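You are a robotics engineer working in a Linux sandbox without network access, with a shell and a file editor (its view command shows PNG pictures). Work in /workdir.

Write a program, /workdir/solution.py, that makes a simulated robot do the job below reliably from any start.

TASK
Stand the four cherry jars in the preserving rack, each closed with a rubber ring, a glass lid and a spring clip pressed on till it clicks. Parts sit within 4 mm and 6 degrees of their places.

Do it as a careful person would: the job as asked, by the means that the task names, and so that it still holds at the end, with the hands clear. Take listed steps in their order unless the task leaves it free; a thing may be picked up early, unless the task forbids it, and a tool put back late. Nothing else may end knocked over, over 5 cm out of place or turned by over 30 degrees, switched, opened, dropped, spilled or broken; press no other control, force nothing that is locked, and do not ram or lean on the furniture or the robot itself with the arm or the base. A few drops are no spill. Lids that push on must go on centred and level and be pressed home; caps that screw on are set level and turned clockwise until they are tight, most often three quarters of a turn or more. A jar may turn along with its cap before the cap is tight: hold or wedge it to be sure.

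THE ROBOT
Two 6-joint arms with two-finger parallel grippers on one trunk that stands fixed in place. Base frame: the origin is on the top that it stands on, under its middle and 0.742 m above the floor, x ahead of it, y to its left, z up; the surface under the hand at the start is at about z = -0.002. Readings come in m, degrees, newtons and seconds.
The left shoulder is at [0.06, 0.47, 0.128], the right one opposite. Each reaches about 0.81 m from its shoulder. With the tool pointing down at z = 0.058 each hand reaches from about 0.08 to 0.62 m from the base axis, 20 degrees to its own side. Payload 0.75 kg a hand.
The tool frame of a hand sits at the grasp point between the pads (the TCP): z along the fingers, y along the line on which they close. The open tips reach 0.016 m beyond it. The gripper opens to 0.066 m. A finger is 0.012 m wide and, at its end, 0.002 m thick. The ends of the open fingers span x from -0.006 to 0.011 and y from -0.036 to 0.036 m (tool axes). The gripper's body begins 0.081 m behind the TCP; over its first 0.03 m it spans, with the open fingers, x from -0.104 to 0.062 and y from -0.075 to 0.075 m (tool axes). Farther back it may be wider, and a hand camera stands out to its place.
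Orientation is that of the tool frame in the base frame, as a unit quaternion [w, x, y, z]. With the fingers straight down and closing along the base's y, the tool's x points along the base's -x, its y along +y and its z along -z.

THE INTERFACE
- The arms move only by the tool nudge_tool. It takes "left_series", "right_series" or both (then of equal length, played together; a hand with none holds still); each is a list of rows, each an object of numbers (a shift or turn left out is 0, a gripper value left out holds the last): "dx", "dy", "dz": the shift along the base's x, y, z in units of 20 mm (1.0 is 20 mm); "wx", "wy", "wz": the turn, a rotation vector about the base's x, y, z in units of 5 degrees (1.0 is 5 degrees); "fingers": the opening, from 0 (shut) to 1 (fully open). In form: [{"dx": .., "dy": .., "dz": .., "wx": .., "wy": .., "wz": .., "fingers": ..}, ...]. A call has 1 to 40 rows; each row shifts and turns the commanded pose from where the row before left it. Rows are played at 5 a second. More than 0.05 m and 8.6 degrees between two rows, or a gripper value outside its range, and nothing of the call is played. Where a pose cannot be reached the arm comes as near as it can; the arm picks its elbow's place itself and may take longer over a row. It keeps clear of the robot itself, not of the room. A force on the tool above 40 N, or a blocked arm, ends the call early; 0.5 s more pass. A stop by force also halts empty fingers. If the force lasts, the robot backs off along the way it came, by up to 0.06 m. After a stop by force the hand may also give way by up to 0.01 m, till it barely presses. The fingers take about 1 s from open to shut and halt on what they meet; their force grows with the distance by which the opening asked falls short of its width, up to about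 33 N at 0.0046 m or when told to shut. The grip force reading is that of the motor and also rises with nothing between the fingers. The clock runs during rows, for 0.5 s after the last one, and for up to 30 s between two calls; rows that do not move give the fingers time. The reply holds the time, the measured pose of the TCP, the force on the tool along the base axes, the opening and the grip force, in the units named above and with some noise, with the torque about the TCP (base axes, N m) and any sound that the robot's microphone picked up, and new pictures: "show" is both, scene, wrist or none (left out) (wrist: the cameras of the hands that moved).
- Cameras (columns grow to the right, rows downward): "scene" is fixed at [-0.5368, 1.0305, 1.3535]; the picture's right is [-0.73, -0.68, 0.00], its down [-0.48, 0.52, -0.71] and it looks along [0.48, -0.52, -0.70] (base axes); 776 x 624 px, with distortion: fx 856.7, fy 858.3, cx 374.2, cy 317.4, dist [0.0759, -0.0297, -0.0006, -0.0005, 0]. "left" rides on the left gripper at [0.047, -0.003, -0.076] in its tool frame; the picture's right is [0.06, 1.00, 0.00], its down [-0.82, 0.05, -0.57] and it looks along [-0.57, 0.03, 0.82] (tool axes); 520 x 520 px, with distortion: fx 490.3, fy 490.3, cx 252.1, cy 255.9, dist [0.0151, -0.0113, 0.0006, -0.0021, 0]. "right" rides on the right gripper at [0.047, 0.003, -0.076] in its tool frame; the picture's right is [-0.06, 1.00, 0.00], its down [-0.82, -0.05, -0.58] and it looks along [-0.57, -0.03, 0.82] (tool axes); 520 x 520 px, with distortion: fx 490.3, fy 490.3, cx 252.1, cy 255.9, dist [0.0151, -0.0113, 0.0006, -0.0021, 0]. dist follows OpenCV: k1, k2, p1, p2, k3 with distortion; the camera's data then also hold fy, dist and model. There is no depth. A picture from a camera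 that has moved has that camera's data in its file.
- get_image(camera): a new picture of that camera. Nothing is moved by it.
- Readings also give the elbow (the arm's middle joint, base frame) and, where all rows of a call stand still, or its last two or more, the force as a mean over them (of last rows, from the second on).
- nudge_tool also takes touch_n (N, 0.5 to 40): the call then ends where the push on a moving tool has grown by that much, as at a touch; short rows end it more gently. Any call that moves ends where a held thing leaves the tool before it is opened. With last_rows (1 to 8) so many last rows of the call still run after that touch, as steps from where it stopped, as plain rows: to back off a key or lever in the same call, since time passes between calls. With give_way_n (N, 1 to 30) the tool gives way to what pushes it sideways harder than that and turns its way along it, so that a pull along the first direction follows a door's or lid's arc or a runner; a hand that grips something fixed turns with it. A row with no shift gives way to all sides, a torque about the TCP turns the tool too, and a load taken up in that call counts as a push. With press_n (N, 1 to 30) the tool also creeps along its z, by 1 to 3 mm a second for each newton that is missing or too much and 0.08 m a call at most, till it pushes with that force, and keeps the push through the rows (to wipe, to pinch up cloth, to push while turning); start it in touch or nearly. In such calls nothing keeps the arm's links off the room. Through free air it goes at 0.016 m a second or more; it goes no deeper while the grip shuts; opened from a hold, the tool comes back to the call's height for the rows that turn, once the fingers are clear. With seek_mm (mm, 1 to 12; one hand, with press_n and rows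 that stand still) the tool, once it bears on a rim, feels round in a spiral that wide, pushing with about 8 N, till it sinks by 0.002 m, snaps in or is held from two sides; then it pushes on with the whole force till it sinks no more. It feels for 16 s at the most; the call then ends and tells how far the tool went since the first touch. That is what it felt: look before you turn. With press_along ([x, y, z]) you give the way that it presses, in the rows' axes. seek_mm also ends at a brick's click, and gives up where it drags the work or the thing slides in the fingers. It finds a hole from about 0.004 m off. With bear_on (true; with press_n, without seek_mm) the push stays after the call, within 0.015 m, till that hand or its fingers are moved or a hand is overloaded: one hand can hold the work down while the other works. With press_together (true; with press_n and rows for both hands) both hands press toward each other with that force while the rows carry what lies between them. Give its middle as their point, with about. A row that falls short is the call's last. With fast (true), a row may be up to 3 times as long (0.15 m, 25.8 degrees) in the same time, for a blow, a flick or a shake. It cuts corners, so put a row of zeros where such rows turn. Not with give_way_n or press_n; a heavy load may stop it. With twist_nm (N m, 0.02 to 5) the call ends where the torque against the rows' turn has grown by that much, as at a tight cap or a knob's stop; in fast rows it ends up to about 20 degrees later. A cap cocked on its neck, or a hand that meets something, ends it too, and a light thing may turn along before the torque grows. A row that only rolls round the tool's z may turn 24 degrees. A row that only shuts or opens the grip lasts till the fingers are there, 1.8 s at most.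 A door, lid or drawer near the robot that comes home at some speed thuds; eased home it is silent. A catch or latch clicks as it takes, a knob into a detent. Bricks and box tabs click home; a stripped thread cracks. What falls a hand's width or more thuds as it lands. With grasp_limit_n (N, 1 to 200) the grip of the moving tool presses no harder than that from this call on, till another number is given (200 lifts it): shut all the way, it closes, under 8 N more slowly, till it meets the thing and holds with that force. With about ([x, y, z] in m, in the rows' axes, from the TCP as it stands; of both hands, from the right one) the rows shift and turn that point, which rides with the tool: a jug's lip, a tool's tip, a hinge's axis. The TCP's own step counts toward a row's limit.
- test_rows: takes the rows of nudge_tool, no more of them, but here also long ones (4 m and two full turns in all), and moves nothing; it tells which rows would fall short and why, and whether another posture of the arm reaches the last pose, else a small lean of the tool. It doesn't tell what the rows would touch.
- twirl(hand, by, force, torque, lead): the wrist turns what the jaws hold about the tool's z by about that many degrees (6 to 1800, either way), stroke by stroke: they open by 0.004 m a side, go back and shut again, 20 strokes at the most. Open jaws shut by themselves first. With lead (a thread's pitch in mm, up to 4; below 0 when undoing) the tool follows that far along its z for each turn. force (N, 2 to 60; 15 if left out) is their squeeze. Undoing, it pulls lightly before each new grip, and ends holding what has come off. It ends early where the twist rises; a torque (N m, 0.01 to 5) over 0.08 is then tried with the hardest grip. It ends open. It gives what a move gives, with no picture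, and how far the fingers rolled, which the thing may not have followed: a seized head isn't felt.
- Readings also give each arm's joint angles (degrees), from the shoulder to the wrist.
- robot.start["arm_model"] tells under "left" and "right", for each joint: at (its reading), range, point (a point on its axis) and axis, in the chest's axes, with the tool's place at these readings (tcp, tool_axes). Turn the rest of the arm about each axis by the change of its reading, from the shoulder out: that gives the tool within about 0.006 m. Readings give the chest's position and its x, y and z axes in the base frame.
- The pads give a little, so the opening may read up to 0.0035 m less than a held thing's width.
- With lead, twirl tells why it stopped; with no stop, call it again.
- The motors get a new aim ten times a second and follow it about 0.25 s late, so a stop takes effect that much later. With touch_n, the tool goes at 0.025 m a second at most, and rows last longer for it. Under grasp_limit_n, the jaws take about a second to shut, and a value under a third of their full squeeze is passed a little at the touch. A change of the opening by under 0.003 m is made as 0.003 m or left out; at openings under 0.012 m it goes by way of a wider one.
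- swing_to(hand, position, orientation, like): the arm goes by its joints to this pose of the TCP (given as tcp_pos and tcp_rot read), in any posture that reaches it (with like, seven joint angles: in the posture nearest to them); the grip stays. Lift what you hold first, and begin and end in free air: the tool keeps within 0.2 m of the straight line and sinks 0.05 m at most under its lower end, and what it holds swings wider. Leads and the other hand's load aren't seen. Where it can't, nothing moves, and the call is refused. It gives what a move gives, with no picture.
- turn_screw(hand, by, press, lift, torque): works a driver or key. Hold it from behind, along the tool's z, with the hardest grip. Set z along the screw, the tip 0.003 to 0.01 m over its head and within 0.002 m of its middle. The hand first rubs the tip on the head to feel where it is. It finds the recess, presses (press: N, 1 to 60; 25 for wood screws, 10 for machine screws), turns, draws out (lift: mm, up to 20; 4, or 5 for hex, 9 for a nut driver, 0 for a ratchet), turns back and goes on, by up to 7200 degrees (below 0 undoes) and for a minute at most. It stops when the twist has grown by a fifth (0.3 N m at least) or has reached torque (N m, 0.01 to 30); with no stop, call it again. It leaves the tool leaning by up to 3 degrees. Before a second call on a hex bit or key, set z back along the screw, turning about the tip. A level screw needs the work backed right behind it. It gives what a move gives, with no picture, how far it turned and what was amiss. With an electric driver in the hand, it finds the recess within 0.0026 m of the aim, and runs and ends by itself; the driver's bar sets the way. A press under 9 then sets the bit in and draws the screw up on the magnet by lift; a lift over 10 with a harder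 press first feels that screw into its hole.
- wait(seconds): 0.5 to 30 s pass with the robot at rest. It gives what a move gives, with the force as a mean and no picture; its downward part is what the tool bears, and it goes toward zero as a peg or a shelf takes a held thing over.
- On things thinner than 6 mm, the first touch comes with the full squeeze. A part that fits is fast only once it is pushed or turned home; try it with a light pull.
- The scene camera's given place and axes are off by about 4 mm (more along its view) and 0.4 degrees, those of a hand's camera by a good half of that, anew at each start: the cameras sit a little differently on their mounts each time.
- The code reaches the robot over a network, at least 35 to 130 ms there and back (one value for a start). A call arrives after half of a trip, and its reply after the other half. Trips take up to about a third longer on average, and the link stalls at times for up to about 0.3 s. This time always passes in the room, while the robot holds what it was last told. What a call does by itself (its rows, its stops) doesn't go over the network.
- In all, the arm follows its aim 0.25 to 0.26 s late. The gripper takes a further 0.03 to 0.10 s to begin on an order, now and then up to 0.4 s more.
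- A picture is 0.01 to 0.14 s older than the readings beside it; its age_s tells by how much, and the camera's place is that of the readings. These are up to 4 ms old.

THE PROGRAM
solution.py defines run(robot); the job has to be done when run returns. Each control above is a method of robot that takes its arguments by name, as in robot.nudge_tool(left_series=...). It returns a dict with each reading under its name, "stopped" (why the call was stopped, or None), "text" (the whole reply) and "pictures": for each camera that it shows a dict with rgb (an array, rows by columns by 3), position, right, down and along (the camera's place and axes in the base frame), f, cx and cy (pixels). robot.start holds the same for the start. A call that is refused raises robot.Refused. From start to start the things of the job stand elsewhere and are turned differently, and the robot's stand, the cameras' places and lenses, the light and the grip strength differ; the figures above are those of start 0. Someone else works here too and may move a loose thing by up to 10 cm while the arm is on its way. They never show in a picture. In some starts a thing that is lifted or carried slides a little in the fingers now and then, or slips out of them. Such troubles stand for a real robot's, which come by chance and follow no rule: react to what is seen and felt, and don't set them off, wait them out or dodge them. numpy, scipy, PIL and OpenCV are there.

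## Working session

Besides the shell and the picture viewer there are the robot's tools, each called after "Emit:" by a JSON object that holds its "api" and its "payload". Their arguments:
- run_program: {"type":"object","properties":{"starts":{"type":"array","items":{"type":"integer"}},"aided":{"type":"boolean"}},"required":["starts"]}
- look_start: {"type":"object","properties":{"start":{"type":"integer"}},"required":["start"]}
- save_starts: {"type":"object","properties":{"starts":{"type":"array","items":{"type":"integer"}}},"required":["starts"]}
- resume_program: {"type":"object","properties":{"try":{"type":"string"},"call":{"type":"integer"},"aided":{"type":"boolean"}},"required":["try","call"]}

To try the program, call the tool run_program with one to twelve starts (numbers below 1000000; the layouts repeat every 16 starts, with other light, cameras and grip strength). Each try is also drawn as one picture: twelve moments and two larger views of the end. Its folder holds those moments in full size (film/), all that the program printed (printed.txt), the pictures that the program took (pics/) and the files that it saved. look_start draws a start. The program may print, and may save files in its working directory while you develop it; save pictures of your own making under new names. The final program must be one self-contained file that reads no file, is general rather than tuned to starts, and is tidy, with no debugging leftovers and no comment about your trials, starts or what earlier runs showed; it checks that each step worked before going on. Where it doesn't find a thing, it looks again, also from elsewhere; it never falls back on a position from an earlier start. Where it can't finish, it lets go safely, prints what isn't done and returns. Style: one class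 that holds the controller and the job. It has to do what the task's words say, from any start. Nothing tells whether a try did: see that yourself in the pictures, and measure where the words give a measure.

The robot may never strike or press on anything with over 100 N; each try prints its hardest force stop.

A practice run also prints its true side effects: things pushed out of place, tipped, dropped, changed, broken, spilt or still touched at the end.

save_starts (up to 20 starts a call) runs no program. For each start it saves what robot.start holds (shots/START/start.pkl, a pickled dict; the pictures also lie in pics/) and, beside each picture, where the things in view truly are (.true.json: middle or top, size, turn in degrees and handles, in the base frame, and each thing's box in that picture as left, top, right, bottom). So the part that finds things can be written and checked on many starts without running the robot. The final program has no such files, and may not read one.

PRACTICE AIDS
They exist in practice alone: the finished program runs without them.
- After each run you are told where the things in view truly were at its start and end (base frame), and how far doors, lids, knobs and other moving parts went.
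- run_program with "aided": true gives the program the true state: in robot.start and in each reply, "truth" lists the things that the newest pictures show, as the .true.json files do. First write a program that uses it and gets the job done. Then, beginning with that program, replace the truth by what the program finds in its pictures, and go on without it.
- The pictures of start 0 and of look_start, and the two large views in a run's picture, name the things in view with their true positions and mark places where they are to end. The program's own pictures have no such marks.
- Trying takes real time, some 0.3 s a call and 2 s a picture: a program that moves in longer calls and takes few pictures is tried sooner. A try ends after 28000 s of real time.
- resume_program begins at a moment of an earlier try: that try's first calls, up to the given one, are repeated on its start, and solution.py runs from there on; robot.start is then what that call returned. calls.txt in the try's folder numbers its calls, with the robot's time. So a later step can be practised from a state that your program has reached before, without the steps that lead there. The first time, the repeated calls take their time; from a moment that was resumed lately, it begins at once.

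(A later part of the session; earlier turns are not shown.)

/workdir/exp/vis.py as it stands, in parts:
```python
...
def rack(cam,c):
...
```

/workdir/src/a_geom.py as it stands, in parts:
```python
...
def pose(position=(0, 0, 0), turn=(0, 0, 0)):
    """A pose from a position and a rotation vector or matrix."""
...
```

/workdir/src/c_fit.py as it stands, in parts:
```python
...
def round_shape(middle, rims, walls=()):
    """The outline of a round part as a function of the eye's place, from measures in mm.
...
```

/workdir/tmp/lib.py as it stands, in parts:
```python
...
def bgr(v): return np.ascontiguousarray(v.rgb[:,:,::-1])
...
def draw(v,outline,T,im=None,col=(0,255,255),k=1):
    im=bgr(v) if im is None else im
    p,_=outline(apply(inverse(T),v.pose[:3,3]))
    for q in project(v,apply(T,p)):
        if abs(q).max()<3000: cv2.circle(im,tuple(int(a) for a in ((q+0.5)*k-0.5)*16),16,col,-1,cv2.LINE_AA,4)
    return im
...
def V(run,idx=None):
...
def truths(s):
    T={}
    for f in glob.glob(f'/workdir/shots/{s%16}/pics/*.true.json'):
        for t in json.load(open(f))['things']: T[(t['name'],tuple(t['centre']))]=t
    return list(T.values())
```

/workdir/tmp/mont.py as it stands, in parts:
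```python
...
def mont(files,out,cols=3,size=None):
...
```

```bash
cd /workdir && cat src/m_ctl.py exp/dbg.py exp/e4.py
```

```text
class Preserver:
    """Controls both arms and does the job. A step that goes wrong raises RuntimeError."""

    def __init__(self, robot):
        self.robot = robot
        self.state = dict(robot.start)
        chest = np.array(self.state["chest position"])
        self.arms = {hand: make_arm(self.state["arm_model"][hand], chest) for hand in HANDS}
        for hand, arm in self.arms.items():
            arm.command, arm.synced = self.read_tool(hand), False
            arm.sense, arm.trim, arm.load = np.zeros(6), np.zeros(6), 0.0
            arm.part, arm.parked = None, False
        self.rack = pose((0.35, 0.0, 0.004))
        self.card = pose((0.47, 0.0, -0.004))
        self.parts = []
        self.stands = []

    # ------------------------------------------------------------ readings

    def read_tool(self, hand):
        w, x, y, z = self.state[hand + "_tcp_rot"]
        return pose(self.state[hand + "_tcp_pos"], Rotation.from_quat([x, y, z, w]).as_matrix())

    def joints(self, hand):
        return joints_for(self.arms[hand], self.read_tool(hand))

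    def tool(self, hand):
        return true_tool(self.arms[hand], self.joints(hand))

    def gap(self, hand):
        return self.state[hand + "_finger_gap"]

    def look(self, hand):
        view = make_view(self.robot.get_image(camera=hand)["pictures"][hand])
        view.reported, view.joints = view.pose, self.joints(hand)
        view.pose = true_camera(self.arms[hand], view.joints, view.pose)
        view.hand, view.tool, view.gap = hand, self.tool(hand), self.gap(hand)
        find_edges(view)
        return view

    # ------------------------------------------------------------ what is in the way

    def table(self):
        return self.rack[2, 3] - BOARD

    def posts(self, spared=None):
        """All that stands on the table as upright cylinders, but for the parts at `spared`."""
        table, (x, y) = self.table(), self.rack[:2, 3]
        posts = [(0, 0, 0.06, 1), (x, y, 0.095, table + 0.024), (x, y, 0.012, table + 0.114)]
        for arm in self.arms.values():
            posts += [(*arm.shoulder[:2], 0.07, 0.17), (*arm.shoulder[:2], 0.14, table + BOARD)]
        loose = [part for part in self.parts if all(part is not arm.part for arm in self.arms.values())]
        for part in loose + self.stands:
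            if spared is None or length(part.pose[:2, 3] - spared[:2]) > 0.02:
                posts += posts_for(part.kind, part.pose)
        return np.array(posts)

    def room(self, tool, gap, posts, carried=()):
        """The distance that the gripper and the points that it carries keep from everything."""
        body = apply(tool, np.vstack([GRIPPER, *carried]))
        points = np.vstack([body, apply(tool, finger_points(gap))])
        return min(clearance(points, posts, self.card), body[:, 2].min() - self.table() - BOARD)

    # ------------------------------------------------------------ motion

    def send(self, hand, commands):
        """Plays commanded poses as rows."""
        arm, rows = self.arms[hand], []
        for command in commands:
            shift, turn = (command - arm.command)[:3, 3], turn_between(arm.command, command)
            count = int(max(length(shift) / 0.045, length(turn) / 8.3)) + 1
            steps = np.r_[shift / 0.02, turn / 5] / count
            rows += [dict(zip(("dx", "dy", "dz", "wx", "wy", "wz"), steps.tolist()))] * count
            arm.command, arm.parked = command, False
        for first in range(0, len(rows), 40):
            self.play(hand, rows[first:first + 40])

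    def play(self, hand, rows, **options):
        self.state = self.robot.nudge_tool(**{hand + "_series": rows}, **options)
        if self.state["stopped"] or "out of reach" in self.state["text"]:
            self.arms[hand].command, self.arms[hand].synced = self.read_tool(hand), False
            raise RuntimeError(self.state["stopped"] or "a pose was out of reach")

    def follow(self, hand, path, rest=0):
        """Moves through joint readings, leading each joint by its sag and friction."""
        arm, last, commands = self.arms[hand], self.joints(hand), []
        for joints in path:
            sense = np.clip(arm.sense + (joints - last) / 0.03, -1, 1)
            if not commands and np.abs(sense - arm.sense)[1:3].max() > 1:
                commands.append(lead_pose(arm, last + arm.trim, sense, arm.load))
            commands.append(lead_pose(arm, joints + arm.trim, sense, arm.load))
            arm.sense, last = sense, joints
        self.send(hand, commands + commands[-1:] * rest)

    def line(self, hand, goal, step=0.02, rest=0):
        self.follow(hand, straight_path(self.arms[hand], self.tool(hand), goal, step), rest)

    def settle(self, hand, goal, tolerance=0.001):
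        """Trims the command until the tool rests at `goal`."""
        arm = self.arms[hand]
        for _ in range(4):
            if length((self.tool(hand) - goal)[:3, 3] * (1, 1, 0.5)) < tolerance:
                break
            arm.trim += 0.5 * np.clip(nearest_joints(arm, goal) - self.joints(hand), -1, 1)
            self.line(hand, goal)

    def sync(self, hand):
        """Commands the present pose outright, so that the command is known exactly again."""
        arm, joints = self.arms[hand], nearest_joints(self.arms[hand], self.tool(hand))
        command = lead_pose(arm, joints, arm.sense, arm.load)
        x, y, z, w = Rotation.from_matrix(command[:3, :3]).as_quat().tolist()
        like = np.insert(joints * [-SIDE[hand], 1, 1, -SIDE[hand], 1, -SIDE[hand]], 2, 0)
        self.state = self.robot.swing_to(hand=hand, position=command[:3, 3].tolist(),
                                         orientation=[w, x, y, z], like=like.tolist())
        arm.command, arm.synced = command, True

    def travel(self, hand, goal, spared=None):
        """Goes up, across by the joints and down, no higher than it takes to stay clear."""
        arm = self.arms[hand]
        if not arm.synced:
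            self.sync(hand)
        arm.trim = np.zeros(6)
        ends, posts, ways = (self.tool(hand), goal), self.posts(spared), []
        carried = [apply(inverse(arm.grip), arm.part.kind.hull)] if arm.part else []
        for level in min(ends[0][2, 3], goal[2, 3]) + np.arange(0, 0.3, 0.015):
            first, last = (raised(end, max(level - end[2, 3], 0)) for end in ends)
            across = joint_path(nearest_joints(arm, first), nearest_joints(arm, last))
            room = min(self.room(true_tool(arm, joints), self.gap(hand), posts, carried) for joints in across)
            ways.append((room, straight_path(arm, ends[0], first)[:-1] + across[::3]
                         + straight_path(arm, last, goal)))
            if room > 0.014:
                break
        self.follow(hand, max(ways, key=lambda way: way[0])[1], rest=1)

    def fingers(self, hand, gap, force=200):
        self.play(hand, [{"fingers": float(np.clip(gap / OPEN, 0, 1))}, {"dx": 0.0}], grasp_limit_n=force)

    def park(self, hand):
        """Draws an arm back to its own side, from where its camera overlooks the rack."""
        arm = self.arms[hand]
        if not arm.parked:
            towards = pose(self.rack[:3, 3], (0, 0, bearing(arm, self.rack[:3, 3])))
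            self.travel(hand, towards @ downward((-0.3, 0, 0.28)))
            arm.parked = True

    # ------------------------------------------------------------ calibration on the rack

    def fit_errors(self, sightings):
        """Finds the arms' errors and the rack's pose that make all sightings agree."""
        def misfit(values):
            self.rack = pose(values[:3] / 1000, (0, 0, values[3]))
            for hand, errors in zip(HANDS, values[4:].reshape(2, -1)):
                self.arms[hand].errors = errors * ERROR_SPREAD
            terms = [values[4:]]
            for view, seen in sightings:
                rack = true_camera(self.arms[view.hand], view.joints, view.reported) @ seen
                terms += [turn_between(self.rack, rack) / 0.05, (rack - self.rack)[:3, 3] / 0.0002]
            return np.concatenate(terms)

        yaw = turn_between(np.eye(4), self.rack)[2]
        start = np.r_[self.rack[:3, 3] * 1000, yaw, np.zeros(2 * len(ERROR_SPREAD))]
        return misfit(descend(misfit, descend(misfit, start, 1, np.inf), 3, trusted=len(start) - 4))

    def calibrate(self):
        for hand in sorted(HANDS, key=lambda hand: SIDE[hand] * self.tool(hand)[1, 3]):
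            self.park(hand)
        sightings = []
        for hand in HANDS:
            arm = self.arms[hand]
            for distance, yaw, lean, roll in CALIBRATION_VIEWS:
                middle = self.rack[:3, 3]
                self.travel(hand, viewpoint(middle, distance, bearing(arm, middle) + SIDE[hand] * yaw, lean, SIDE[hand] * roll))
                view = self.look(hand)
                found = find_rack(view, self.rack[:3, 3])
                if found and (found.sure or not sightings):
                    self.rack = found.pose
                if found and found.sure:
                    sightings.append((view, inverse(view.pose) @ found.pose))
            self.park(hand)
        r = self.fit_errors(sightings)
        print("sightings", len(sightings), r[34:].reshape(-1, 6).std(0), self.rack[:3, 3], turn_between(np.eye(4), self.rack))


CALIBRATION_VIEWS = ((0.36, 0, 0, 0), (0.30, 40, 0, 0), (0.34, 75, 0, 20), (0.30, 40, -15, 25), (0.22, 0, 0, 0), (0.42, 0, 20, 0),
                     (0.34, 0, 5, -30), (0.30, -45, -10, -25), (0.36, -70, -5, -10), (0.34, -20, 10, 25))
import os, sys, time, pickle, threading, traceback
np.set_printoptions(precision=4, suppress=True, linewidth=160)
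def watchdog(sec):
    def die():
        print('WATCHDOG',flush=True); os._exit(1)
    t=threading.Timer(sec,die); t.daemon=True; t.start()
def ps(T): return ' '.join('%.1f'%a for a in T[:3,3]*1000)+' | z %.0f %.0f %.0f'%tuple(np.degrees(T[:3,2]))+' yaw %.0f'%np.degrees(np.arctan2(T[1,0],T[0,0]))
class Dbg(Preserver):
    nview=0
    def log(s,*a):
        with open('log.txt','a') as f: print('%6.1f'%s.state['time'],'v%d'%s.nview,*a,file=f)
    def look(s,hand,tag=''):
        v=super().look(hand); os.makedirs('views',exist_ok=True)
        d={k:getattr(v,k) for k in ('lens','pose','reported','joints','hand','tool','gap')}
        pickle.dump(Record(tag=tag or sys._getframe(1).f_code.co_name,rack=s.rack,card=s.card,**d),open(f'views/{s.nview:03d}.pkl','wb')); s.nview+=1; return v
    def say(s,tag,h,goal=None):
        o=s.state; T=s.tool(h)
        extra=[l for l in o['text'].split('\n') if not l.startswith(('left_','right_','chest','time','left joints allow','right joints allow'))]
        er=ps(T) if goal is None else f"err {np.round((T-goal)[:3,3]*1000,1)} {np.round(turn_between(goal,T),1)}"
        s.log(tag,h[0],er,'F',o[h+'_contact_force'],'gap',o[h+'_finger_gap'],o[h+'_finger_force'],extra or '')
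    def truth(s,name,cam='scene'):
        return [t for t in s.robot.get_image(camera=cam)['truth'] if t['name'].endswith(name)]
def run(robot):
    watchdog(900); s=Dbg(robot); s.calibrate(); pickle.dump((s.arms,s.rack),open('cal.pkl','wb'))
    for h in HANDS:
        arm=s.arms[h]
        for r,bs in ((0.36,(-82,-58,-34,-10,14)),(0.15,(20,-15,-50,-85))):
            for b in bs:
                g=pose((*arm.shoulder[:2],0),(0,0,SIDE[h]*b))@downward((r,0,0.25),0,-10); s.travel(h,g); s.say('survey',h,g); s.look(h,'survey')
        s.park(h); s.look(h,'park')
    print(time.process_time())
```

View /workdir/start0/pics/000_scene.png

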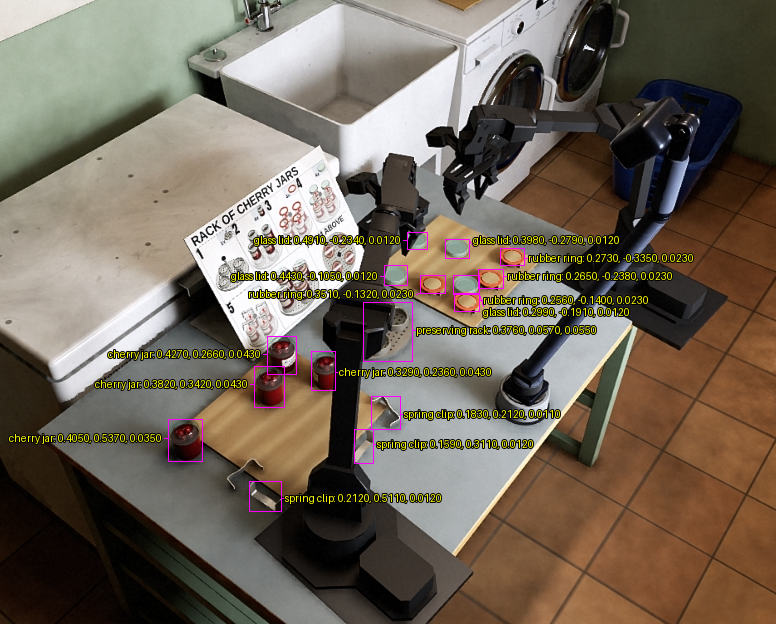

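```bash
cd /workdir && cat tmp/lib.py tmp/s1.py tmp/mont.py exp/e2.py exp/e3.py; ls runs runs/010_start0 shots/0 shots/0/pics; python3 -c "
import json
for t in json.load(open('shots/0/pics/000_scene.true.json')): print(t)
" 2>&1 | head -30
```

```text
import glob,pickle,sys,os,json,time
exec(''.join(open(f).read() for f in sorted(glob.glob('/workdir/src/[a-y]_*.py'))))
sys.path.insert(0,'/workdir/tmp')
from mont import mont
np.set_printoptions(precision=4, suppress=True, linewidth=170)
def views(run): return [pickle.load(open(f,'rb')) for f in sorted(glob.glob(f'/workdir/runs/{run}/views/*.pkl'))]
def view(run,n): return pickle.load(open(f'/workdir/runs/{run}/views/{n:03d}.pkl','rb'))
def start(s): return pickle.load(open(f'/workdir/shots/{s}/start.pkl','rb'))
def bgr(v): return np.ascontiguousarray(v.rgb[:,:,::-1])
def prep(v):
    if not hasattr(v,'tree'): find_edges(v)
    return v
def draw(v,outline,T,im=None,col=(0,255,255),k=1):
    im=bgr(v) if im is None else im
    p,_=outline(apply(inverse(T),v.pose[:3,3]))
    for q in project(v,apply(T,p)):
        if abs(q).max()<3000: cv2.circle(im,tuple(int(a) for a in ((q+0.5)*k-0.5)*16),16,col,-1,cv2.LINE_AA,4)
    return im
def ps(T): return ' '.join('%6.1f'%a for a in np.r_[T[:3,3]*1000,np.degrees(T[:2,2])])+' yaw %.1f'%np.degrees(np.arctan2(T[1,0],T[0,0]))
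def V(run,idx=None):
    d=f'/workdir/runs/{run}'; P=[f for f in glob.glob(d+'/pics/*.png') if 'scene' not in f and int(os.path.basename(f).split('_')[0])>0]
    P.sort(key=lambda f:int(os.path.basename(f).split('_')[0])); M=sorted(glob.glob(d+'/views/*.pkl')); out=[]
    M=[pickle.load(open(m,'rb')) for m in M] if M else pickle.load(open(d+'/views.pkl','rb'))
    if len(P)!=len(M): print('count mismatch',len(P),len(M))
    arms,rack=pickle.load(open(d+'/cal.pkl','rb')) if os.path.exists(d+'/cal.pkl') else (None,None)
    for i in (range(len(M)) if idx is None else idx):
        v=M[i]; j=json.load(open(P[i][:-3]+'json')); j['rgb']=cv2.imread(P[i])[:,:,::-1]; v.rgb=make_view(j).rgb; v.n=i
        if arms: v.pose=true_camera(arms[v.hand],v.joints,v.reported); v.tool=true_tool(arms[v.hand],v.joints); v.rack0=rack
        find_edges(v); out.append(v)
    return out
def truths(s):
    T={}
    for f in glob.glob(f'/workdir/shots/{s%16}/pics/*.true.json'):
        for t in json.load(open(f))['things']: T[(t['name'],tuple(t['centre']))]=t
    return list(T.values())
from lib import *
for st in map(int,sys.argv[1:]):
    v=V(f'010_start{st}'); rack=v[0].rack0; tr=truths(st); z=rack[2,3]-0.004
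    t=time.time(); c=candidates(CARD,v[:20],[rack[:3,3]+(x,y,-0.008) for x in (0.14,0.22) for y in (-0.08,0,0.08)]); f=fit_outline(card_outline,v[:20],c[0][1],(10,10,10,3,3,3)); print(st) if 1 else print(st,'card',round(c[0][0],2),ps(c[0][1]),'fit',ps(f[0]),round(f[1],2),'rack',rack[:2,3],round(time.time()-t,1))
    for kind,h in ((JAR,'left'),(LID,'right'),(CLIP,'left')):
        t=time.time(); vs=[x for x in v[20:] if x.hand==h]
        r=find_parts(kind,vs,[np.array((x,SIDE[h]*y,z)) for x in np.arange(0.02,0.66,0.08) for y in np.arange(0.02,0.66,0.08)],4); o=''
        r=[e for e in r if clearance(e[1][None,:3,3],np.array([[0,0,0.06,1]]),c[0][1])>0.005]
        for sc,T,sh in r[:6 if kind is CLIP else 5]:
            d=min((length(T[:3,3]-k['centre']),k['tilt']) for k in tr if k['name'].endswith(kind.name))
            o+=' [%.2f '%(sc)+('ok %.0f/%.0f]'%(angle(T[:3,2],UP),d[1]) if d[0]<0.012 else '%.0f,%.0f/%.0f]'%(*T[:2,3]*1000,angle(T[:3,2],UP)))
        print('  ',kind.name,o,round(time.time()-t,1))
import sys, cv2, numpy as np, os
def mont(files,out,cols=3,size=None):
    ims=[]
    for f in files:
        im=cv2.imread(f) if isinstance(f,str) else f.copy()
        if size: im=cv2.resize(im,(size,int(size*im.shape[0]/im.shape[1])),interpolation=cv2.INTER_AREA)
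        if isinstance(f,str): cv2.putText(im,os.path.basename(f)[:-4],(5,18),0,0.6,(0,255,255),2)
        ims.append(im)
    H=max(i.shape[0] for i in ims); W=max(i.shape[1] for i in ims)
    rows=(len(ims)+cols-1)//cols
    o=np.zeros((rows*H,min(cols,len(ims))*W,3),np.uint8)
    for k,im in enumerate(ims):
        r,c=divmod(k,cols); o[r*H:r*H+im.shape[0],c*W:c*W+im.shape[1]]=im
    cv2.imwrite(out,o)
if __name__=='__main__':
    mont(sys.argv[4:],sys.argv[1],int(sys.argv[2]),int(sys.argv[3]) or None)
class X(Dbg):
    def reach(s,h,g,step=0.03,tol=0.001):
        s.line(h,g,step)
        for _ in range(3):
            if length((s.tool(h)-g)[:3,3])<tol: break
            s.trim[h]+=0.5*(readings_for(s.arms[h],g)-s.joints(h)); s.line(h,g)
    def up(s,g,d): return pose((0,0,d))@g
    def near(s,name,xy):
        t=min(s.truth(name),key=lambda t:length(np.array(t['centre'][:2])-xy))
        print('   truth',name,t['centre'],t['size'],t['yaw'],t['tilt'],t['foot_top_z']); return t
    def at(s,t,dz): return np.array([*t['centre'][:2],t['foot_top_z'][0]+dz])+s.gauge
    def grip(s,c,yaw,lean,depth): return downward(c,yaw,lean)@pose((0,0,-depth))
    def pick(s,h,g,tag,gaps=(0,),force=200,opening=0.066):
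        s.fingers(h,opening); hi=g.copy(); hi[2,3]=0.21; s.line(h,hi); s.look(h,tag+' hi')
        s.reach(h,s.up(g,0.07)); s.look(h,tag+' pre'); s.reach(h,s.up(g,0.03)); s.look(h,tag+' pre2'); s.line(h,g,0.006); s.say('down',h,g); s.look(h,tag+' open')
        for a in gaps: s.fingers(h,a,grasp_limit_n=force); s.say('shut',h,g); s.look(h,tag+' shut')
        s.line(h,s.up(g,0.03),0.01); s.line(h,hi); s.say('lift',h,hi); s.look(h,tag+' held')
    def put(s,h,g,tag,opening=0.066,clear=0.03):
        hi=g.copy(); hi[2,3]=min(0.21,g[2,3]+0.07); print('room',joint_room(s.arms[h],hi),joint_room(s.arms[h],g))
        s.line(h,hi); s.look(h,tag+' over'); s.reach(h,s.up(g,clear)); s.say('pre',h,s.up(g,clear)); s.look(h,tag+' over2')
        s.line(h,s.up(g,0.004),0.004); s.say('d',h,g)
        for d in (0,-0.004,-0.008): s.follow(h,[s.up(g,d+0.002),s.up(g,d)]); s.say('d%g'%d,h,g)
        s.look(h,tag+' down'); s.follow(h,[s.up(g,0)]); s.say('ease',h,g); s.fingers(h,opening); s.say('open',h,g); s.line(h,s.up(g,0.03),0.008); s.line(h,hi); s.look(h,tag+' done')
def run(robot):
    watchdog(1200)
    s=X(robot); s.calibrate(); home={h:s.tool(h) for h in HANDS}
    pickle.dump((s.arms,s.rack),open('cal.pkl','wb'))
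    t=s.near('rack',(0.3,0)); s.gauge=s.rack[:3,3]-[*t['centre'][:2],t['foot_top_z'][0]+0.008]; print('gauge',s.gauge)
    C=[apply(s.rack,(0.042,0.042,0)),apply(s.rack,(-0.042,0.042,0))]
    h='left'; J=[]
    for xy,c,yaw,lean in (((0.352,0.416),C[0],-50,0),((0.315,0.193),C[1],-40,20)):
        t=s.near('jar',xy); s.pick(h,s.grip(s.at(t,0.061),-20,lean,0.004),'jar')
        s.put(h,s.grip(c+0.061*UP,-100 if not lean else yaw,lean,0.004),'jar'); J.append(s.near('jar',c[:2]))
    s.line(h,home[h]); h='right'
    for xy,j,yaw,lean in (((0.250,-0.283),J[0],60,25),((0.254,-0.185),J[1],90,10)):
        t=s.near('ring',xy); s.pick(h,s.grip(s.at(t,0.0012),0,lean,0.011),'ring',(0.058,0.055,0.052) if lean>20 else (0,),200 if lean>20 else 3)
        s.put(h,s.grip(s.at(j,0.0655),yaw,lean,0.011),'ring',clear=0.018); s.near('ring',j['centre'][:2])
    for xy,j,yaw,lean in (((0.462,-0.367),J[0],60,25),((0.353,-0.424),J[1],90,10)):
        t=s.near('lid',xy); s.pick(h,s.grip(s.at(t,0.008),10,lean,0.011),'lid',force=15)
        s.put(h,s.grip(s.at(j,0.0665+0.008),yaw,lean,0.011),'lid',clear=0.018); s.near('lid',j['centre'][:2])
    s.line(h,home[h]); h='left'; j=J[1]; ry=turn_between(np.eye(4),s.rack)[2]
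    t=s.near('clip',(0.243,0.168)); yaw=(t['yaw']+150)%180-150
    s.pick(h,s.grip(s.at(t,0.0245),yaw,0,0.012),'clip',force=20,opening=0.03)
    s.put(h,s.grip(s.at(j,0.0785+0.005),ry-90,0,0.012),'clip',opening=0.03,clear=0.03); s.near('clip',j['centre'][:2])
    s.fingers(h,0); g=s.grip(s.at(j,0.080),ry-90,0,0.016); s.reach(h,s.up(g,0.018)); s.line(h,g,0.003); s.say('touch',h,g)
    for f in range(3,31,3):
        s.load[h]=-f; s.follow(h,[g]); s.say('press%d'%f,h,g)
    s.look(h,'pressed'); s.load[h]=0; s.follow(h,[g]); s.line(h,s.up(g,0.06)); s.look(h,'end'); s.near('clip',j['centre'][:2])
    s.fingers(h,0.066); s.line(h,s.viewpoint(s.at(j,0.07),0.2,-20,10)); s.look(h,'end'); s.line(h,home[h])
class X(Dbg):
    def reach(s,h,g,step=0.03,tol=0.001):
        s.line(h,g,step)
        for _ in range(3):
            if length((s.tool(h)-g)[:3,3])<tol: break
            s.trim[h]+=0.5*(readings_for(s.arms[h],g)-s.joints(h)); s.line(h,g)
    def up(s,g,d): return pose((0,0,d))@g
    def near(s,name,xy):
        t=min(s.truth(name),key=lambda t:length(np.array(t['centre'][:2])-xy))
        print('   truth',name,t['centre'],t['size'],t['yaw'],t['tilt'],t['foot_top_z']); return t
    def at(s,t,dz): return np.array([*t['centre'][:2],t['foot_top_z'][0]+dz])+s.gauge
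    def grip(s,c,yaw,lean,depth): return downward(c,yaw,lean)@pose((0,0,-depth))
    def pick(s,h,g,tag,gaps=(0,),force=200,opening=0.066):
        s.fingers(h,opening); hi=g.copy(); hi[2,3]=0.21; s.line(h,hi); s.look(h,tag+' hi')
        s.reach(h,s.up(g,0.07)); s.look(h,tag+' pre'); s.reach(h,s.up(g,0.03)); s.look(h,tag+' pre2'); s.line(h,g,0.006); s.say('down',h,g); s.look(h,tag+' open')
        for a in gaps: s.fingers(h,a,grasp_limit_n=force); s.say('shut',h,g); s.look(h,tag+' shut')
        s.line(h,s.up(g,0.03),0.01); s.line(h,hi); s.say('lift',h,hi); s.look(h,tag+' held')
    def put(s,h,g,tag,opening=0.066,clear=0.03):
        hi=g.copy(); hi[2,3]=min(0.21,g[2,3]+0.07); print('room',joint_room(s.arms[h],hi),joint_room(s.arms[h],g))
        s.line(h,hi); s.look(h,tag+' over'); s.reach(h,s.up(g,clear)); s.say('pre',h,s.up(g,clear)); s.look(h,tag+' over2')
        s.line(h,s.up(g,0.004),0.004); s.say('d',h,g)
        for d in (0,-0.004,-0.008): s.follow(h,[s.up(g,d+0.002),s.up(g,d)]); s.say('d%g'%d,h,g)
        s.look(h,tag+' down'); s.follow(h,[s.up(g,0)]); s.say('ease',h,g); s.fingers(h,opening); s.say('open',h,g); s.line(h,s.up(g,0.03),0.008); s.line(h,hi); s.look(h,tag+' done')

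import base64
def resumed(robot):
    s=X.__new__(X); s.robot=robot; print(list(robot.start)); s.state=robot.wait(seconds=0.5)
    s.arms,s.rack=pickle.loads(base64.b64decode("gASV5AQAAAAAAAB9lCiMBGxlZnSUjAV0eXBlc5SMD1NpbXBsZU5hbWVzcGFjZZSTlClSlH2UKIwIc2hvdWxkZXKUjBZudW1weS5fY29yZS5tdWx0aWFycmF5lIwMX3JlY29uc3RydWN0lJOUjAVudW1weZSMB25kYXJyYXmUk5RLAIWUQwFilIeUUpQoSwFLA4WUaAuMBWR0eXBllJOUjAJmOJSJiIeUUpQoSwOMATyUTk5OSv////9K/////0sAdJRiiUMYlpAPejarrj8UrkfhehTeP4QNT6+UZcA/lHSUYowFbGlua3OUaAiMBnNjYWxhcpSTlGgXQwjO1X9topPTP5SGlFKUaB5oF0MIDw6atfcy0z+UhpRSlGgeaBdDCKrXgudLk8k/lIaUUpSHlIwFY3JhbmuUaB5oF0MIeTV2rYpxJkCUhpRSlIwGbGltaXRzlGgKaA1LAIWUaA+HlFKUKEsBSwZLAoaUaBeJQ2AAAAAAAOBlwAAAAAAA4GVAAAAAAAAAWsAAAAAAAIBRQAAAAAAAAABAAAAAAABAZkAAAAAAAOBlwAAAAAAA4GVAAAAAAABAWsAAAAAAAIBfQAAAAAAA4GXAAAAAAADgZUCUdJRijAZlcnJvcnOUaApoDUsAhZRoD4eUUpQoSwFLEYWUaBeJQ4iwgsiXFy7jP1SXkbZWC9G/DgmIJaPa47/Rtedw9W/hv7qULQV9pARAxukFCZw4+r8nCP4VNdnHPyPomof8O9E/ZwIy5kBK2r/+3DZHZHSZPximcZSeOOQ/O3QLNEd35L88qd45g1X8vwTyIyYj3/U/xcpQoSjwv7+Nf+7yjODEvy1ShLb5I8i/lHSUYnVijAVyaWdodJRoBClSlH2UKGgHaApoDUsAhZRoD4eUUpQoSwFLA4WUaBeJQxiWkA96NquuPxSuR+F6FN6/hA1Pr5RlwD+UdJRiaBxoHmgXQwj+o62c8ZPTP5SGlFKUaB5oF0MI4G5p/rUy0z+UhpRSlGgeaBdDCBwMSRpQk8k/lIaUUpSHlGgpaB5oF0MIjt4TlJB1JkCUhpRSlGgtaApoDUsAhZRoD4eUUpQoSwFLBksChpRoF4lDYAAAAAAA4GXAAAAAAADgZUAAAAAAAABawAAAAAAAgFFAAAAAAAAAAEAAAAAAAEBmQAAAAAAA4GXAAAAAAADgZUAAAAAAAEBawAAAAAAAgF9AAAAAAADgZcAAAAAAAOBlQJR0lGJoNGgKaA1LAIWUaA+HlFKUKEsBSxGFlGgXiUOIaDPj8Tf53z+s3LrDQlKjvz0Am/mUD7a/OsV5QUbos7++JD24TYnlv3iR8OVGj/e/TC02PTXZx78tWipu/DvRv/ZGJx9BSto/NJNr2ewWpr8KQo6VWLm9P+ZOU8Owxtg/JltzrXztzb8HH9HSqGgGwCr2GnX+KtO/XAVUvxVu0j8ctSWoz/C+P5R0lGJ1YnVoCmgNSwCFlGgPh5RSlChLAUsESwSGlGgXiUOAqh8hRsS67z8/CX06KpvAvwAAAAAAAAAAUXMsQQfA1j8/CX06KpvAP6ofIUbEuu8/AAAAAAAAAAADn0degxt3vwAAAAAAAAAAAAAAAAAAAAAAAAAAAADwP5Bu/fednXw/AAAAAAAAAAAAAAAAAAAAAAAAAAAAAAAAAAAAAAAA8D+UdJRihpQu"))
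    s.sense={h:np.zeros(6) for h in HANDS}; s.trim={h:np.zeros(6) for h in HANDS}; s.load=dict.fromkeys(HANDS,0.)
    s.command={h:lead_pose(s.arms[h],s.joints(h),s.sense[h]) for h in HANDS}; s.gauge=np.array([-0.0015,0.0024,0])
    return s
def run(robot):
    watchdog(600); s=resumed(robot); h='right'
    for k in range(12):
        s.state=robot.nudge_tool(right_series=[{'dz':0.125}]); s.say('up',h); s.look(h)
    print(s.state['text'])
runs:
002_start1
003_start7
004_start15
004_start3
004_start7
005_start7
006_start3
006_start7
007_start7
008_start7
009_start7
010_start0
010_start10
010_start12
010_start14
010_start3
010_start4
010_start5
010_start6

runs/010_start0:
cal.pkl
calls.txt
film
film.png
log.txt
pics
printed.txt
solution.py
views

shots/0:
pics
start.pkl

shots/0/pics:
000_left.json
000_left.png
000_left.true.json
000_right.json
000_right.png
000_right.true.json
000_scene.json
000_scene.png
000_scene.true.json
time_s
things
```

```bash
cd /workdir/tmp && cat > t0.py <<'E'
from lib import *
for s in range(16):
    tr=truths(s); o='%2d '%s
    for n in ('rack','jar','ring','lid','clip'):
        o+='\n    '+n+': '+' '.join('(%d,%d,%d t%d y%d)'%(*np.array(t['centre'])*1000,t['tilt'],t['yaw']) if (n in('clip','rack') or t['tilt']>2) else '(%d,%d,%d)'%(*np.array(t['centre'])*1000,) for t in tr if t['name'].endswith(n))
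    print(o)
E
python3 t0.py; python3 -c "
from lib import *
v=V('010_start14',[21,22,23,26,31,32]); mont([bgr(x) for x in v],'m.png',3)"
```

```text
 0 
    rack: (376,57,55 t0 y-76)
    jar: (427,266,43) (382,342,43) (405,537,35) (329,236,43)
    ring: (256,-140,23) (265,-238,23) (273,-335,23) (351,-132,23)
    lid: (491,-234,12) (299,-191,12) (443,-105,12) (398,-279,12)
    clip: (212,511,12 t180 y-173) (183,212,11 t90 y-13) (159,311,12 t180 y-81)
 1 
    rack: (336,47,51 t0 y-93)
    jar: (419,205,38) (296,441,38) (297,309,38) (335,207,38)
    ring: (174,-140,19) (175,-238,19) (176,-336,19) (269,-139,19)
    lid: (411,-244,8) (283,-201,8) (364,-138,8) (344,-358,8)
    clip: (201,405,9 t90 y-20) (31,283,1 t90 y-143) (212,273,9 t90 y7)
 2 
    rack: (294,-41,54 t0 y-87)
    jar: (438,163,42) (385,445,37 t11 y-37) (282,262,42) (332,171,42)
    ring: (288,-210,22) (299,-308,22) (310,-405,22) (383,-200,22)
    lid: (505,-400,11) (364,-289,11) (485,-203,11) (366,-477,3)
    clip: (146,305,8 t90 y-12) (184,233,12 t90 y148) (207,153,12 t90 y-13)
 3 
    rack: (389,-47,56 t0 y-89)
    jar: (450,116,44) (474,253,44) (394,379,44) (341,143,44)
    ring: (292,-240,24) (308,-336,24) (323,-433,24) (386,-225,24)
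    lid: (557,-457,10 t10 y-85) (527,-307,13) (447,-209,13) (437,-361,13)
    clip: (183,344,12 t82 y28) (174,249,10 t90 y-159) (158,53,6 t90 y156)
 4 
    rack: (368,31,54 t0 y-4)
    jar: (494,226,41) (404,498,38 t14 y63) (436,363,41) (400,235,41)
    ring: (246,-138,22) (239,-236,22) (232,-333,22) (341,-145,22)
    lid: (383,-368,11) (295,-196,11) (426,-144,11) (302,-286,11)
    clip: (257,392,9 t90 y-30) (278,333,12 t90 y24) (244,263,9 t90 y-157)
 5 
    rack: (333,-20,55 t0 y-93)
    jar: (436,161,42) (501,253,42) (378,358,42) (354,161,42)
    ring: (238,-197,23) (233,-294,23) (227,-392,23) (333,-202,23)
    lid: (442,-440,12) (422,-305,12) (412,-172,12) (295,-293,12)
    clip: (237,430,12 t180 y178) (92,162,5 t90 y-22) (255,135,13 t90 y-89)
 6 
    rack: (307,72,49 t0 y85)
    jar: (424,251,37) (385,356,37) (443,468,37) (329,253,37)
    ring: (229,-110,18) (227,-208,18) (225,-306,18) (323,-111,18)
    lid: (431,-321,6) (317,-185,6) (408,-86,6) (175,-383,-2)
    clip: (114,223,-1 t90 y93) (180,333,5 t90 y-152)
 7 
    rack: (357,-8,56 t0 y-83)
    jar: (428,193,43) (352,416,43) (442,402,43) (315,193,43)
    ring: (254,-185,24) (250,-283,24) (246,-381,24) (349,-189,24)
    lid: (462,-367,13) (353,-424,13) (454,-170,13) (298,-325,13)
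    clip: (120,314,6 t90 y-48) (98,190,6 t90 y96) (243,168,21 t0 y-86)
 8 
    rack: (296,42,49 t0 y-103)
    jar: (441,249,36) (450,358,36) (418,457,36) (324,284,36)
    ring: (214,-142,17) (216,-240,17) (217,-338,17) (309,-140,17)
    lid: (467,-305,4 t12 y-111) (364,-230,6) (404,-138,6) (274,-331,6)
    clip: (225,489,7 t90 y-60) (153,260,-1 t90 y110) (314,457,7 t90 y-177)
 9 
    rack: (334,30,56 t0 y-91)
    jar: (444,179,43) (420,312,43) (405,514,26 t86 y-13) (328,210,43)
    ring: (246,-150,24) (245,-248,24) (244,-346,24) (341,-152,24)
    lid: (440,-426,5) (353,-261,13) (403,-159,13) (328,-412,10 t10 y-177)
    clip: (231,418,14 t90 y146) (231,299,14 t90 y74) (146,197,6 t90 y-134)
10 
    rack: (401,-6,51 t0 y174)
    jar: (466,179,39) (572,289,22 t86 y71) (433,417,39) (371,212,39)
    ring: (220,-172,20) (214,-270,20) (208,-368,20) (315,-178,20)
    lid: (449,-336,8) (347,-286,8) (409,-183,8) (317,-398,8)
    clip: (225,411,7 t90 y-31) (121,159,1 t90 y121) (272,267,9 t90 y154)
11 
    rack: (391,-7,51 t0 y-99)
    jar: (499,148,38) (459,291,38) (515,415,38) (393,189,38)
    ring: (255,-161,19) (244,-258,19) (232,-355,19) (350,-172,19)
    lid: (240,-424,4 t10 y50) (340,-326,8) (444,-183,8) (328,-226,8)
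    clip: (261,420,5 t90 y-57) (312,241,9 t90 y-83) (242,235,7 t81 y41)
12 
    rack: (333,41,55 t0 y-92)
    jar: (440,206,43) (376,294,43) (573,428,25 t86 y-95) (355,210,43)
    ring: (250,-152,23) (247,-250,23) (345,-154,23)
    lid: (469,-428,8 t8 y-118) (353,-212,12) (440,-157,12) (431,-322,12)
    clip: (213,430,10 t111 y-106) (257,182,13 t90 y179) (191,338,10 t90 y158) (291,317,13 t90 y74)
13 
    rack: (345,-51,53 t0 y-82)
    jar: (442,146,40) (324,363,40) (469,295,40) (336,153,40)
    ring: (286,-226,21) (296,-323,21) (307,-421,21) (381,-216,21)
    lid: (510,-469,6 t9 y-167) (427,-318,10) (475,-206,10) (421,-493,2)
    clip: (164,360,7 t90 y-25) (179,124,7 t90 y138) (186,232,7 t90 y-105)
14 
    rack: (366,88,50 t0 y-91)
    jar: (438,269,38) (306,572,21 t86 y-6) (438,533,34 t13 y-53) (318,291,38)
    ring: (254,-98,18) (254,-196,18) (254,-294,18) (349,-98,18)
    lid: (450,-355,5 t11 y91) (432,-234,7) (435,-91,7) (316,-253,7)
    clip: (205,492,8 t90 y-68) (243,358,15 t0 y-87) (179,321,5 t90 y-140)
15 
    rack: (327,52,54 t0 y-91)
    jar: (433,235,41) (363,417,41) (469,388,41) (332,210,41)
    ring: (213,-118,22) (213,-216,22) (214,-314,22) (308,-118,22)
    lid: (426,-299,11) (343,-326,11) (403,-117,11) (284,-190,11)
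    clip: (211,509,4 t90 y7) (149,186,4 t90 y89) (243,194,8 t90 y-24)
```

View /workdir/tmp/m.png

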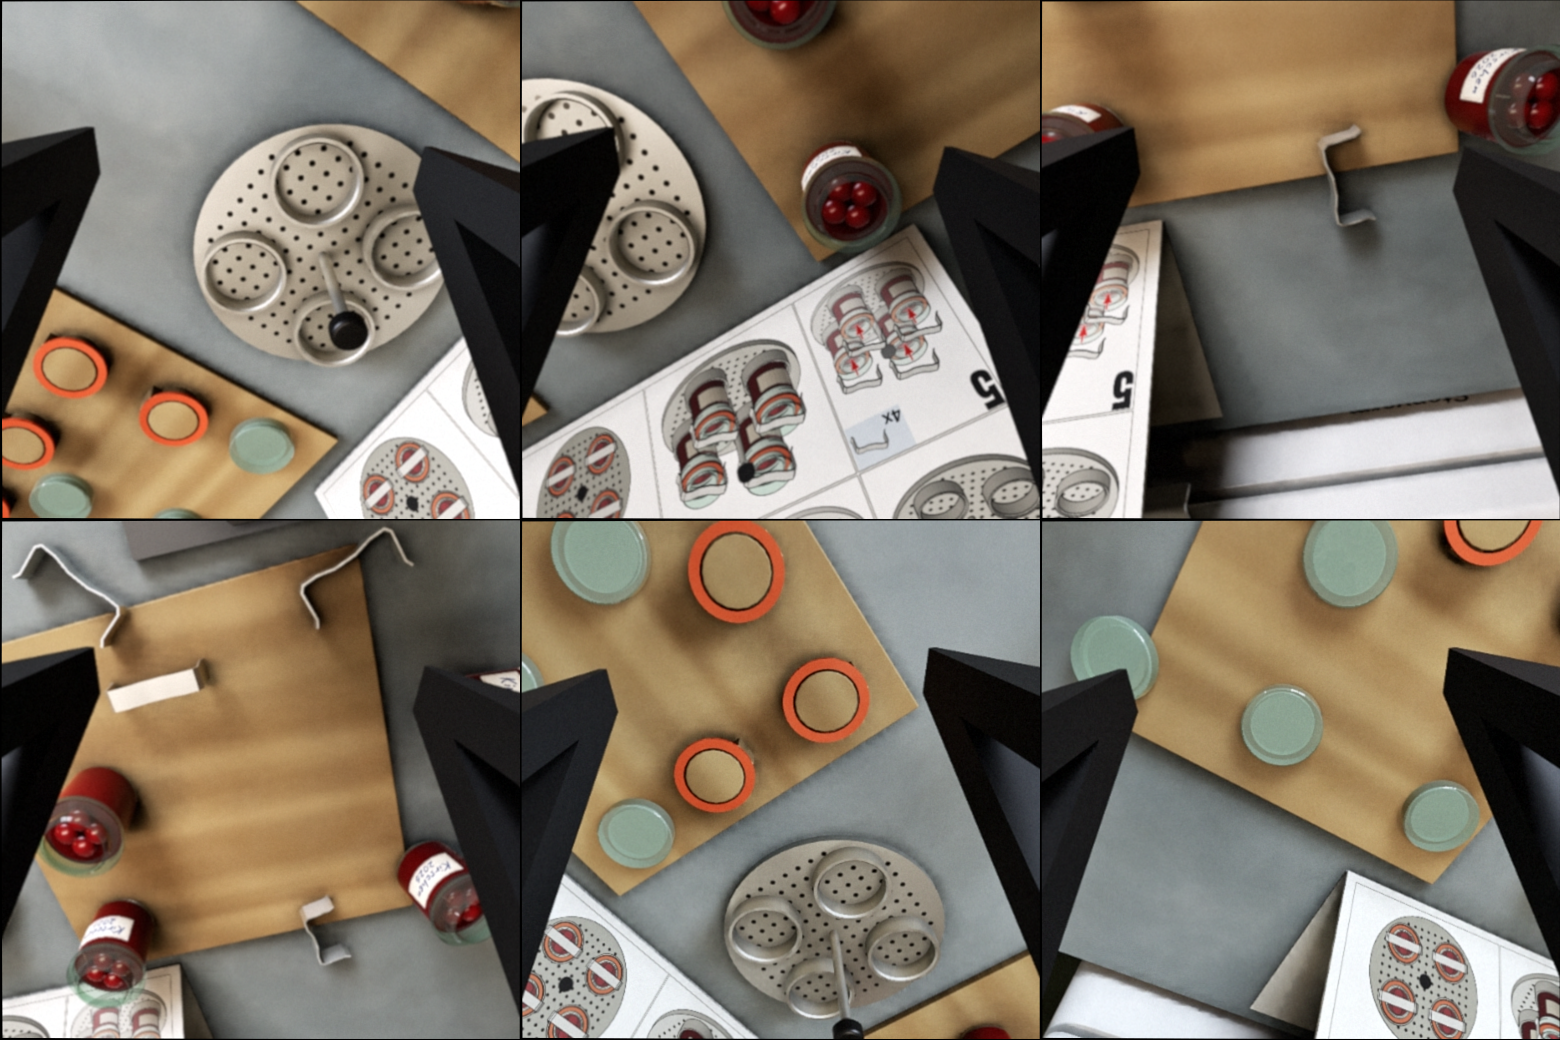

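```bash
cd /workdir/tmp && grep -h -i "snap" ../runs/008_start7/*.txt | head -5; tail -22 ../runs/008_start7/printed.txt | cut -c1-200; cat > r1.py <<'E'
from lib import *
v=V('010_start3',[4,14]); rack=v[0].rack0
PLATE=round_shape(0,[(97,0,1,1),(11,106,1,1),(11,95,1,-1)])
COLLAR=round_shape(0,[(31,16,1,1),(28.6,16,-1,1),(27,0,-1,-1),(30,0,1,-1)])
ims=[]
for x in v:
    im=cv2.resize(bgr(x),None,fx=2,fy=2,interpolation=cv2.INTER_CUBIC); e=im.copy()
    for q in x.edges: e[int(q[1]*2+1),int(q[0]*2+1)]=(0,0,255)
    draw(x,PLATE,rack,e,k=2)
    for a,b in product((1,-1),repeat=2): draw(x,COLLAR,rack@pose((a*0.043,b*0.043,0)),e,k=2,col=(0,255,0))
    ims+=[e[:900,70:970]]
mont(ims,'m.png',2)
E
python3 r1.py
```

```text
touch l 341.3 [0.3049 0.0314 0.1047] err [-0.6 -1.   1.7] [-0.  -0.3 -0.1] F [0.4, -0.6, 11.3] gap 0.0 4.7  ['heard: snap']
lift l 320.2 [0.241  0.1716 0.2076] err [-0.5  1.2 -2.4] [0.1 0.2 0.3] F [0.4, -0.6, -2.6] gap 0.0129 17.7  
room 17.83302087179036 23.694147019611336
pre l 324.6 [0.306  0.0321 0.1321] err [ 0.5 -0.3 -0.4] [-0.1 -0.1  0.1] F [3.1, -4.0, -0.3] gap 0.0129 17.6  
d l 327.0 [0.3054 0.0314 0.1089] err [-0.1 -0.9  6.4] [-0.4 -0.3 -0.2] F [-0.1, -0.2, 2.0] gap 0.0129 17.6  
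d0 l 328.0 [0.3058 0.0315 0.1054] err [ 0.3 -0.9  3. ] [-0.3 -0.   0. ] F [-0.1, -0.4, 1.0] gap 0.0129 17.3  
d-0.004 l 329.1 [0.3062 0.0325 0.1017] err [ 0.7  0.1 -0.7] [-0.  -0.2  0.1] F [0.1, -0.3, 1.5] gap 0.0129 17.0  
d-0.008 l 330.1 [0.3062 0.0319 0.1007] err [ 0.7 -0.5 -1.8] [-0.2 -0.2  0.1] F [0.9, 1.0, 14.4] gap 0.0129 16.9  
ease l 331.2 [0.3064 0.0309 0.1048] err [ 0.9 -1.5  2.3] [-0.3 -0.2 -0.1] F [-0.5, 1.2, -2.7] gap 0.0129 17.1  
open l 332.4 [0.3067 0.0304 0.107 ] err [ 1.2 -1.9  4.5] [-0.3 -0.2  0.1] F [-0.1, 1.3, -1.8] gap 0.03 0.0  
   truth clip [0.31, 0.03, 0.077] [0.067, 0.014, 0.028] -83.0 0 [0.063, 0.091]
touch l 341.3 [0.3049 0.0314 0.1047] err [-0.6 -1.   1.7] [-0.  -0.3 -0.1] F [0.4, -0.6, 11.3] gap 0.0 4.7  ['heard: snap']
press3 l 342.2 [0.3051 0.0315 0.1047] err [-0.4 -0.9  1.7] [-0.3  0.1 -0.2] F [-0.1, 0.7, 13.6] gap 0.0 4.8  
press6 l 343.0 [0.3052 0.0315 0.1046] err [-0.3 -0.9  1.7] [-0.3 -0.1  0.1] F [-1.7, 0.5, 13.0] gap 0.0 4.7  
press9 l 343.9 [0.3051 0.0319 0.1047] err [-0.4 -0.5  1.7] [-0.  -0.   0.1] F [-0.3, 0.7, 10.1] gap 0.0 4.9  
press12 l 344.7 [0.3053 0.0319 0.1047] err [-0.2 -0.5  1.7] [-0.  -0.   0.1] F [0.6, 0.3, 10.6] gap 0.0 4.3  
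press15 l 345.6 [0.3053 0.0318 0.1047] err [-0.2 -0.6  1.7] [-0.1 -0.1  0.1] F [-1.0, 0.2, 18.5] gap 0.0 4.1  
press18 l 346.4 [0.3051 0.0319 0.1046] err [-0.4 -0.5  1.7] [-0.3 -0.1  0.1] F [0.6, -0.2, 18.7] gap 0.0 4.3  
press21 l 347.5 [0.3053 0.0315 0.1046] err [-0.2 -0.9  1.6] [0.1 0.1 0.1] F [-2.9, 5.3, 16.9] gap 0.0 5.3  
press24 l 348.5 [0.3051 0.0317 0.1047] err [-0.4 -0.7  1.7] [-0.  -0.   0.1] F [1.7, -2.8, 16.5] gap 0.0 4.9  
press27 l 349.3 [0.3052 0.0321 0.1047] err [-0.3 -0.3  1.7] [-0.3 -0.2  0.1] F [1.5, -3.1, 17.0] gap 0.0 4.1  
press30 l 350.4 [0.3054 0.0317 0.1045] err [-0.1 -0.7  1.5] [0.  0.2 0.1] F [-4.6, 5.5, 22.0] gap 0.0 4.6  
   truth clip [0.31, 0.03, 0.075] [0.067, 0.014, 0.028] -83.0 0 [0.062, 0.089]
```

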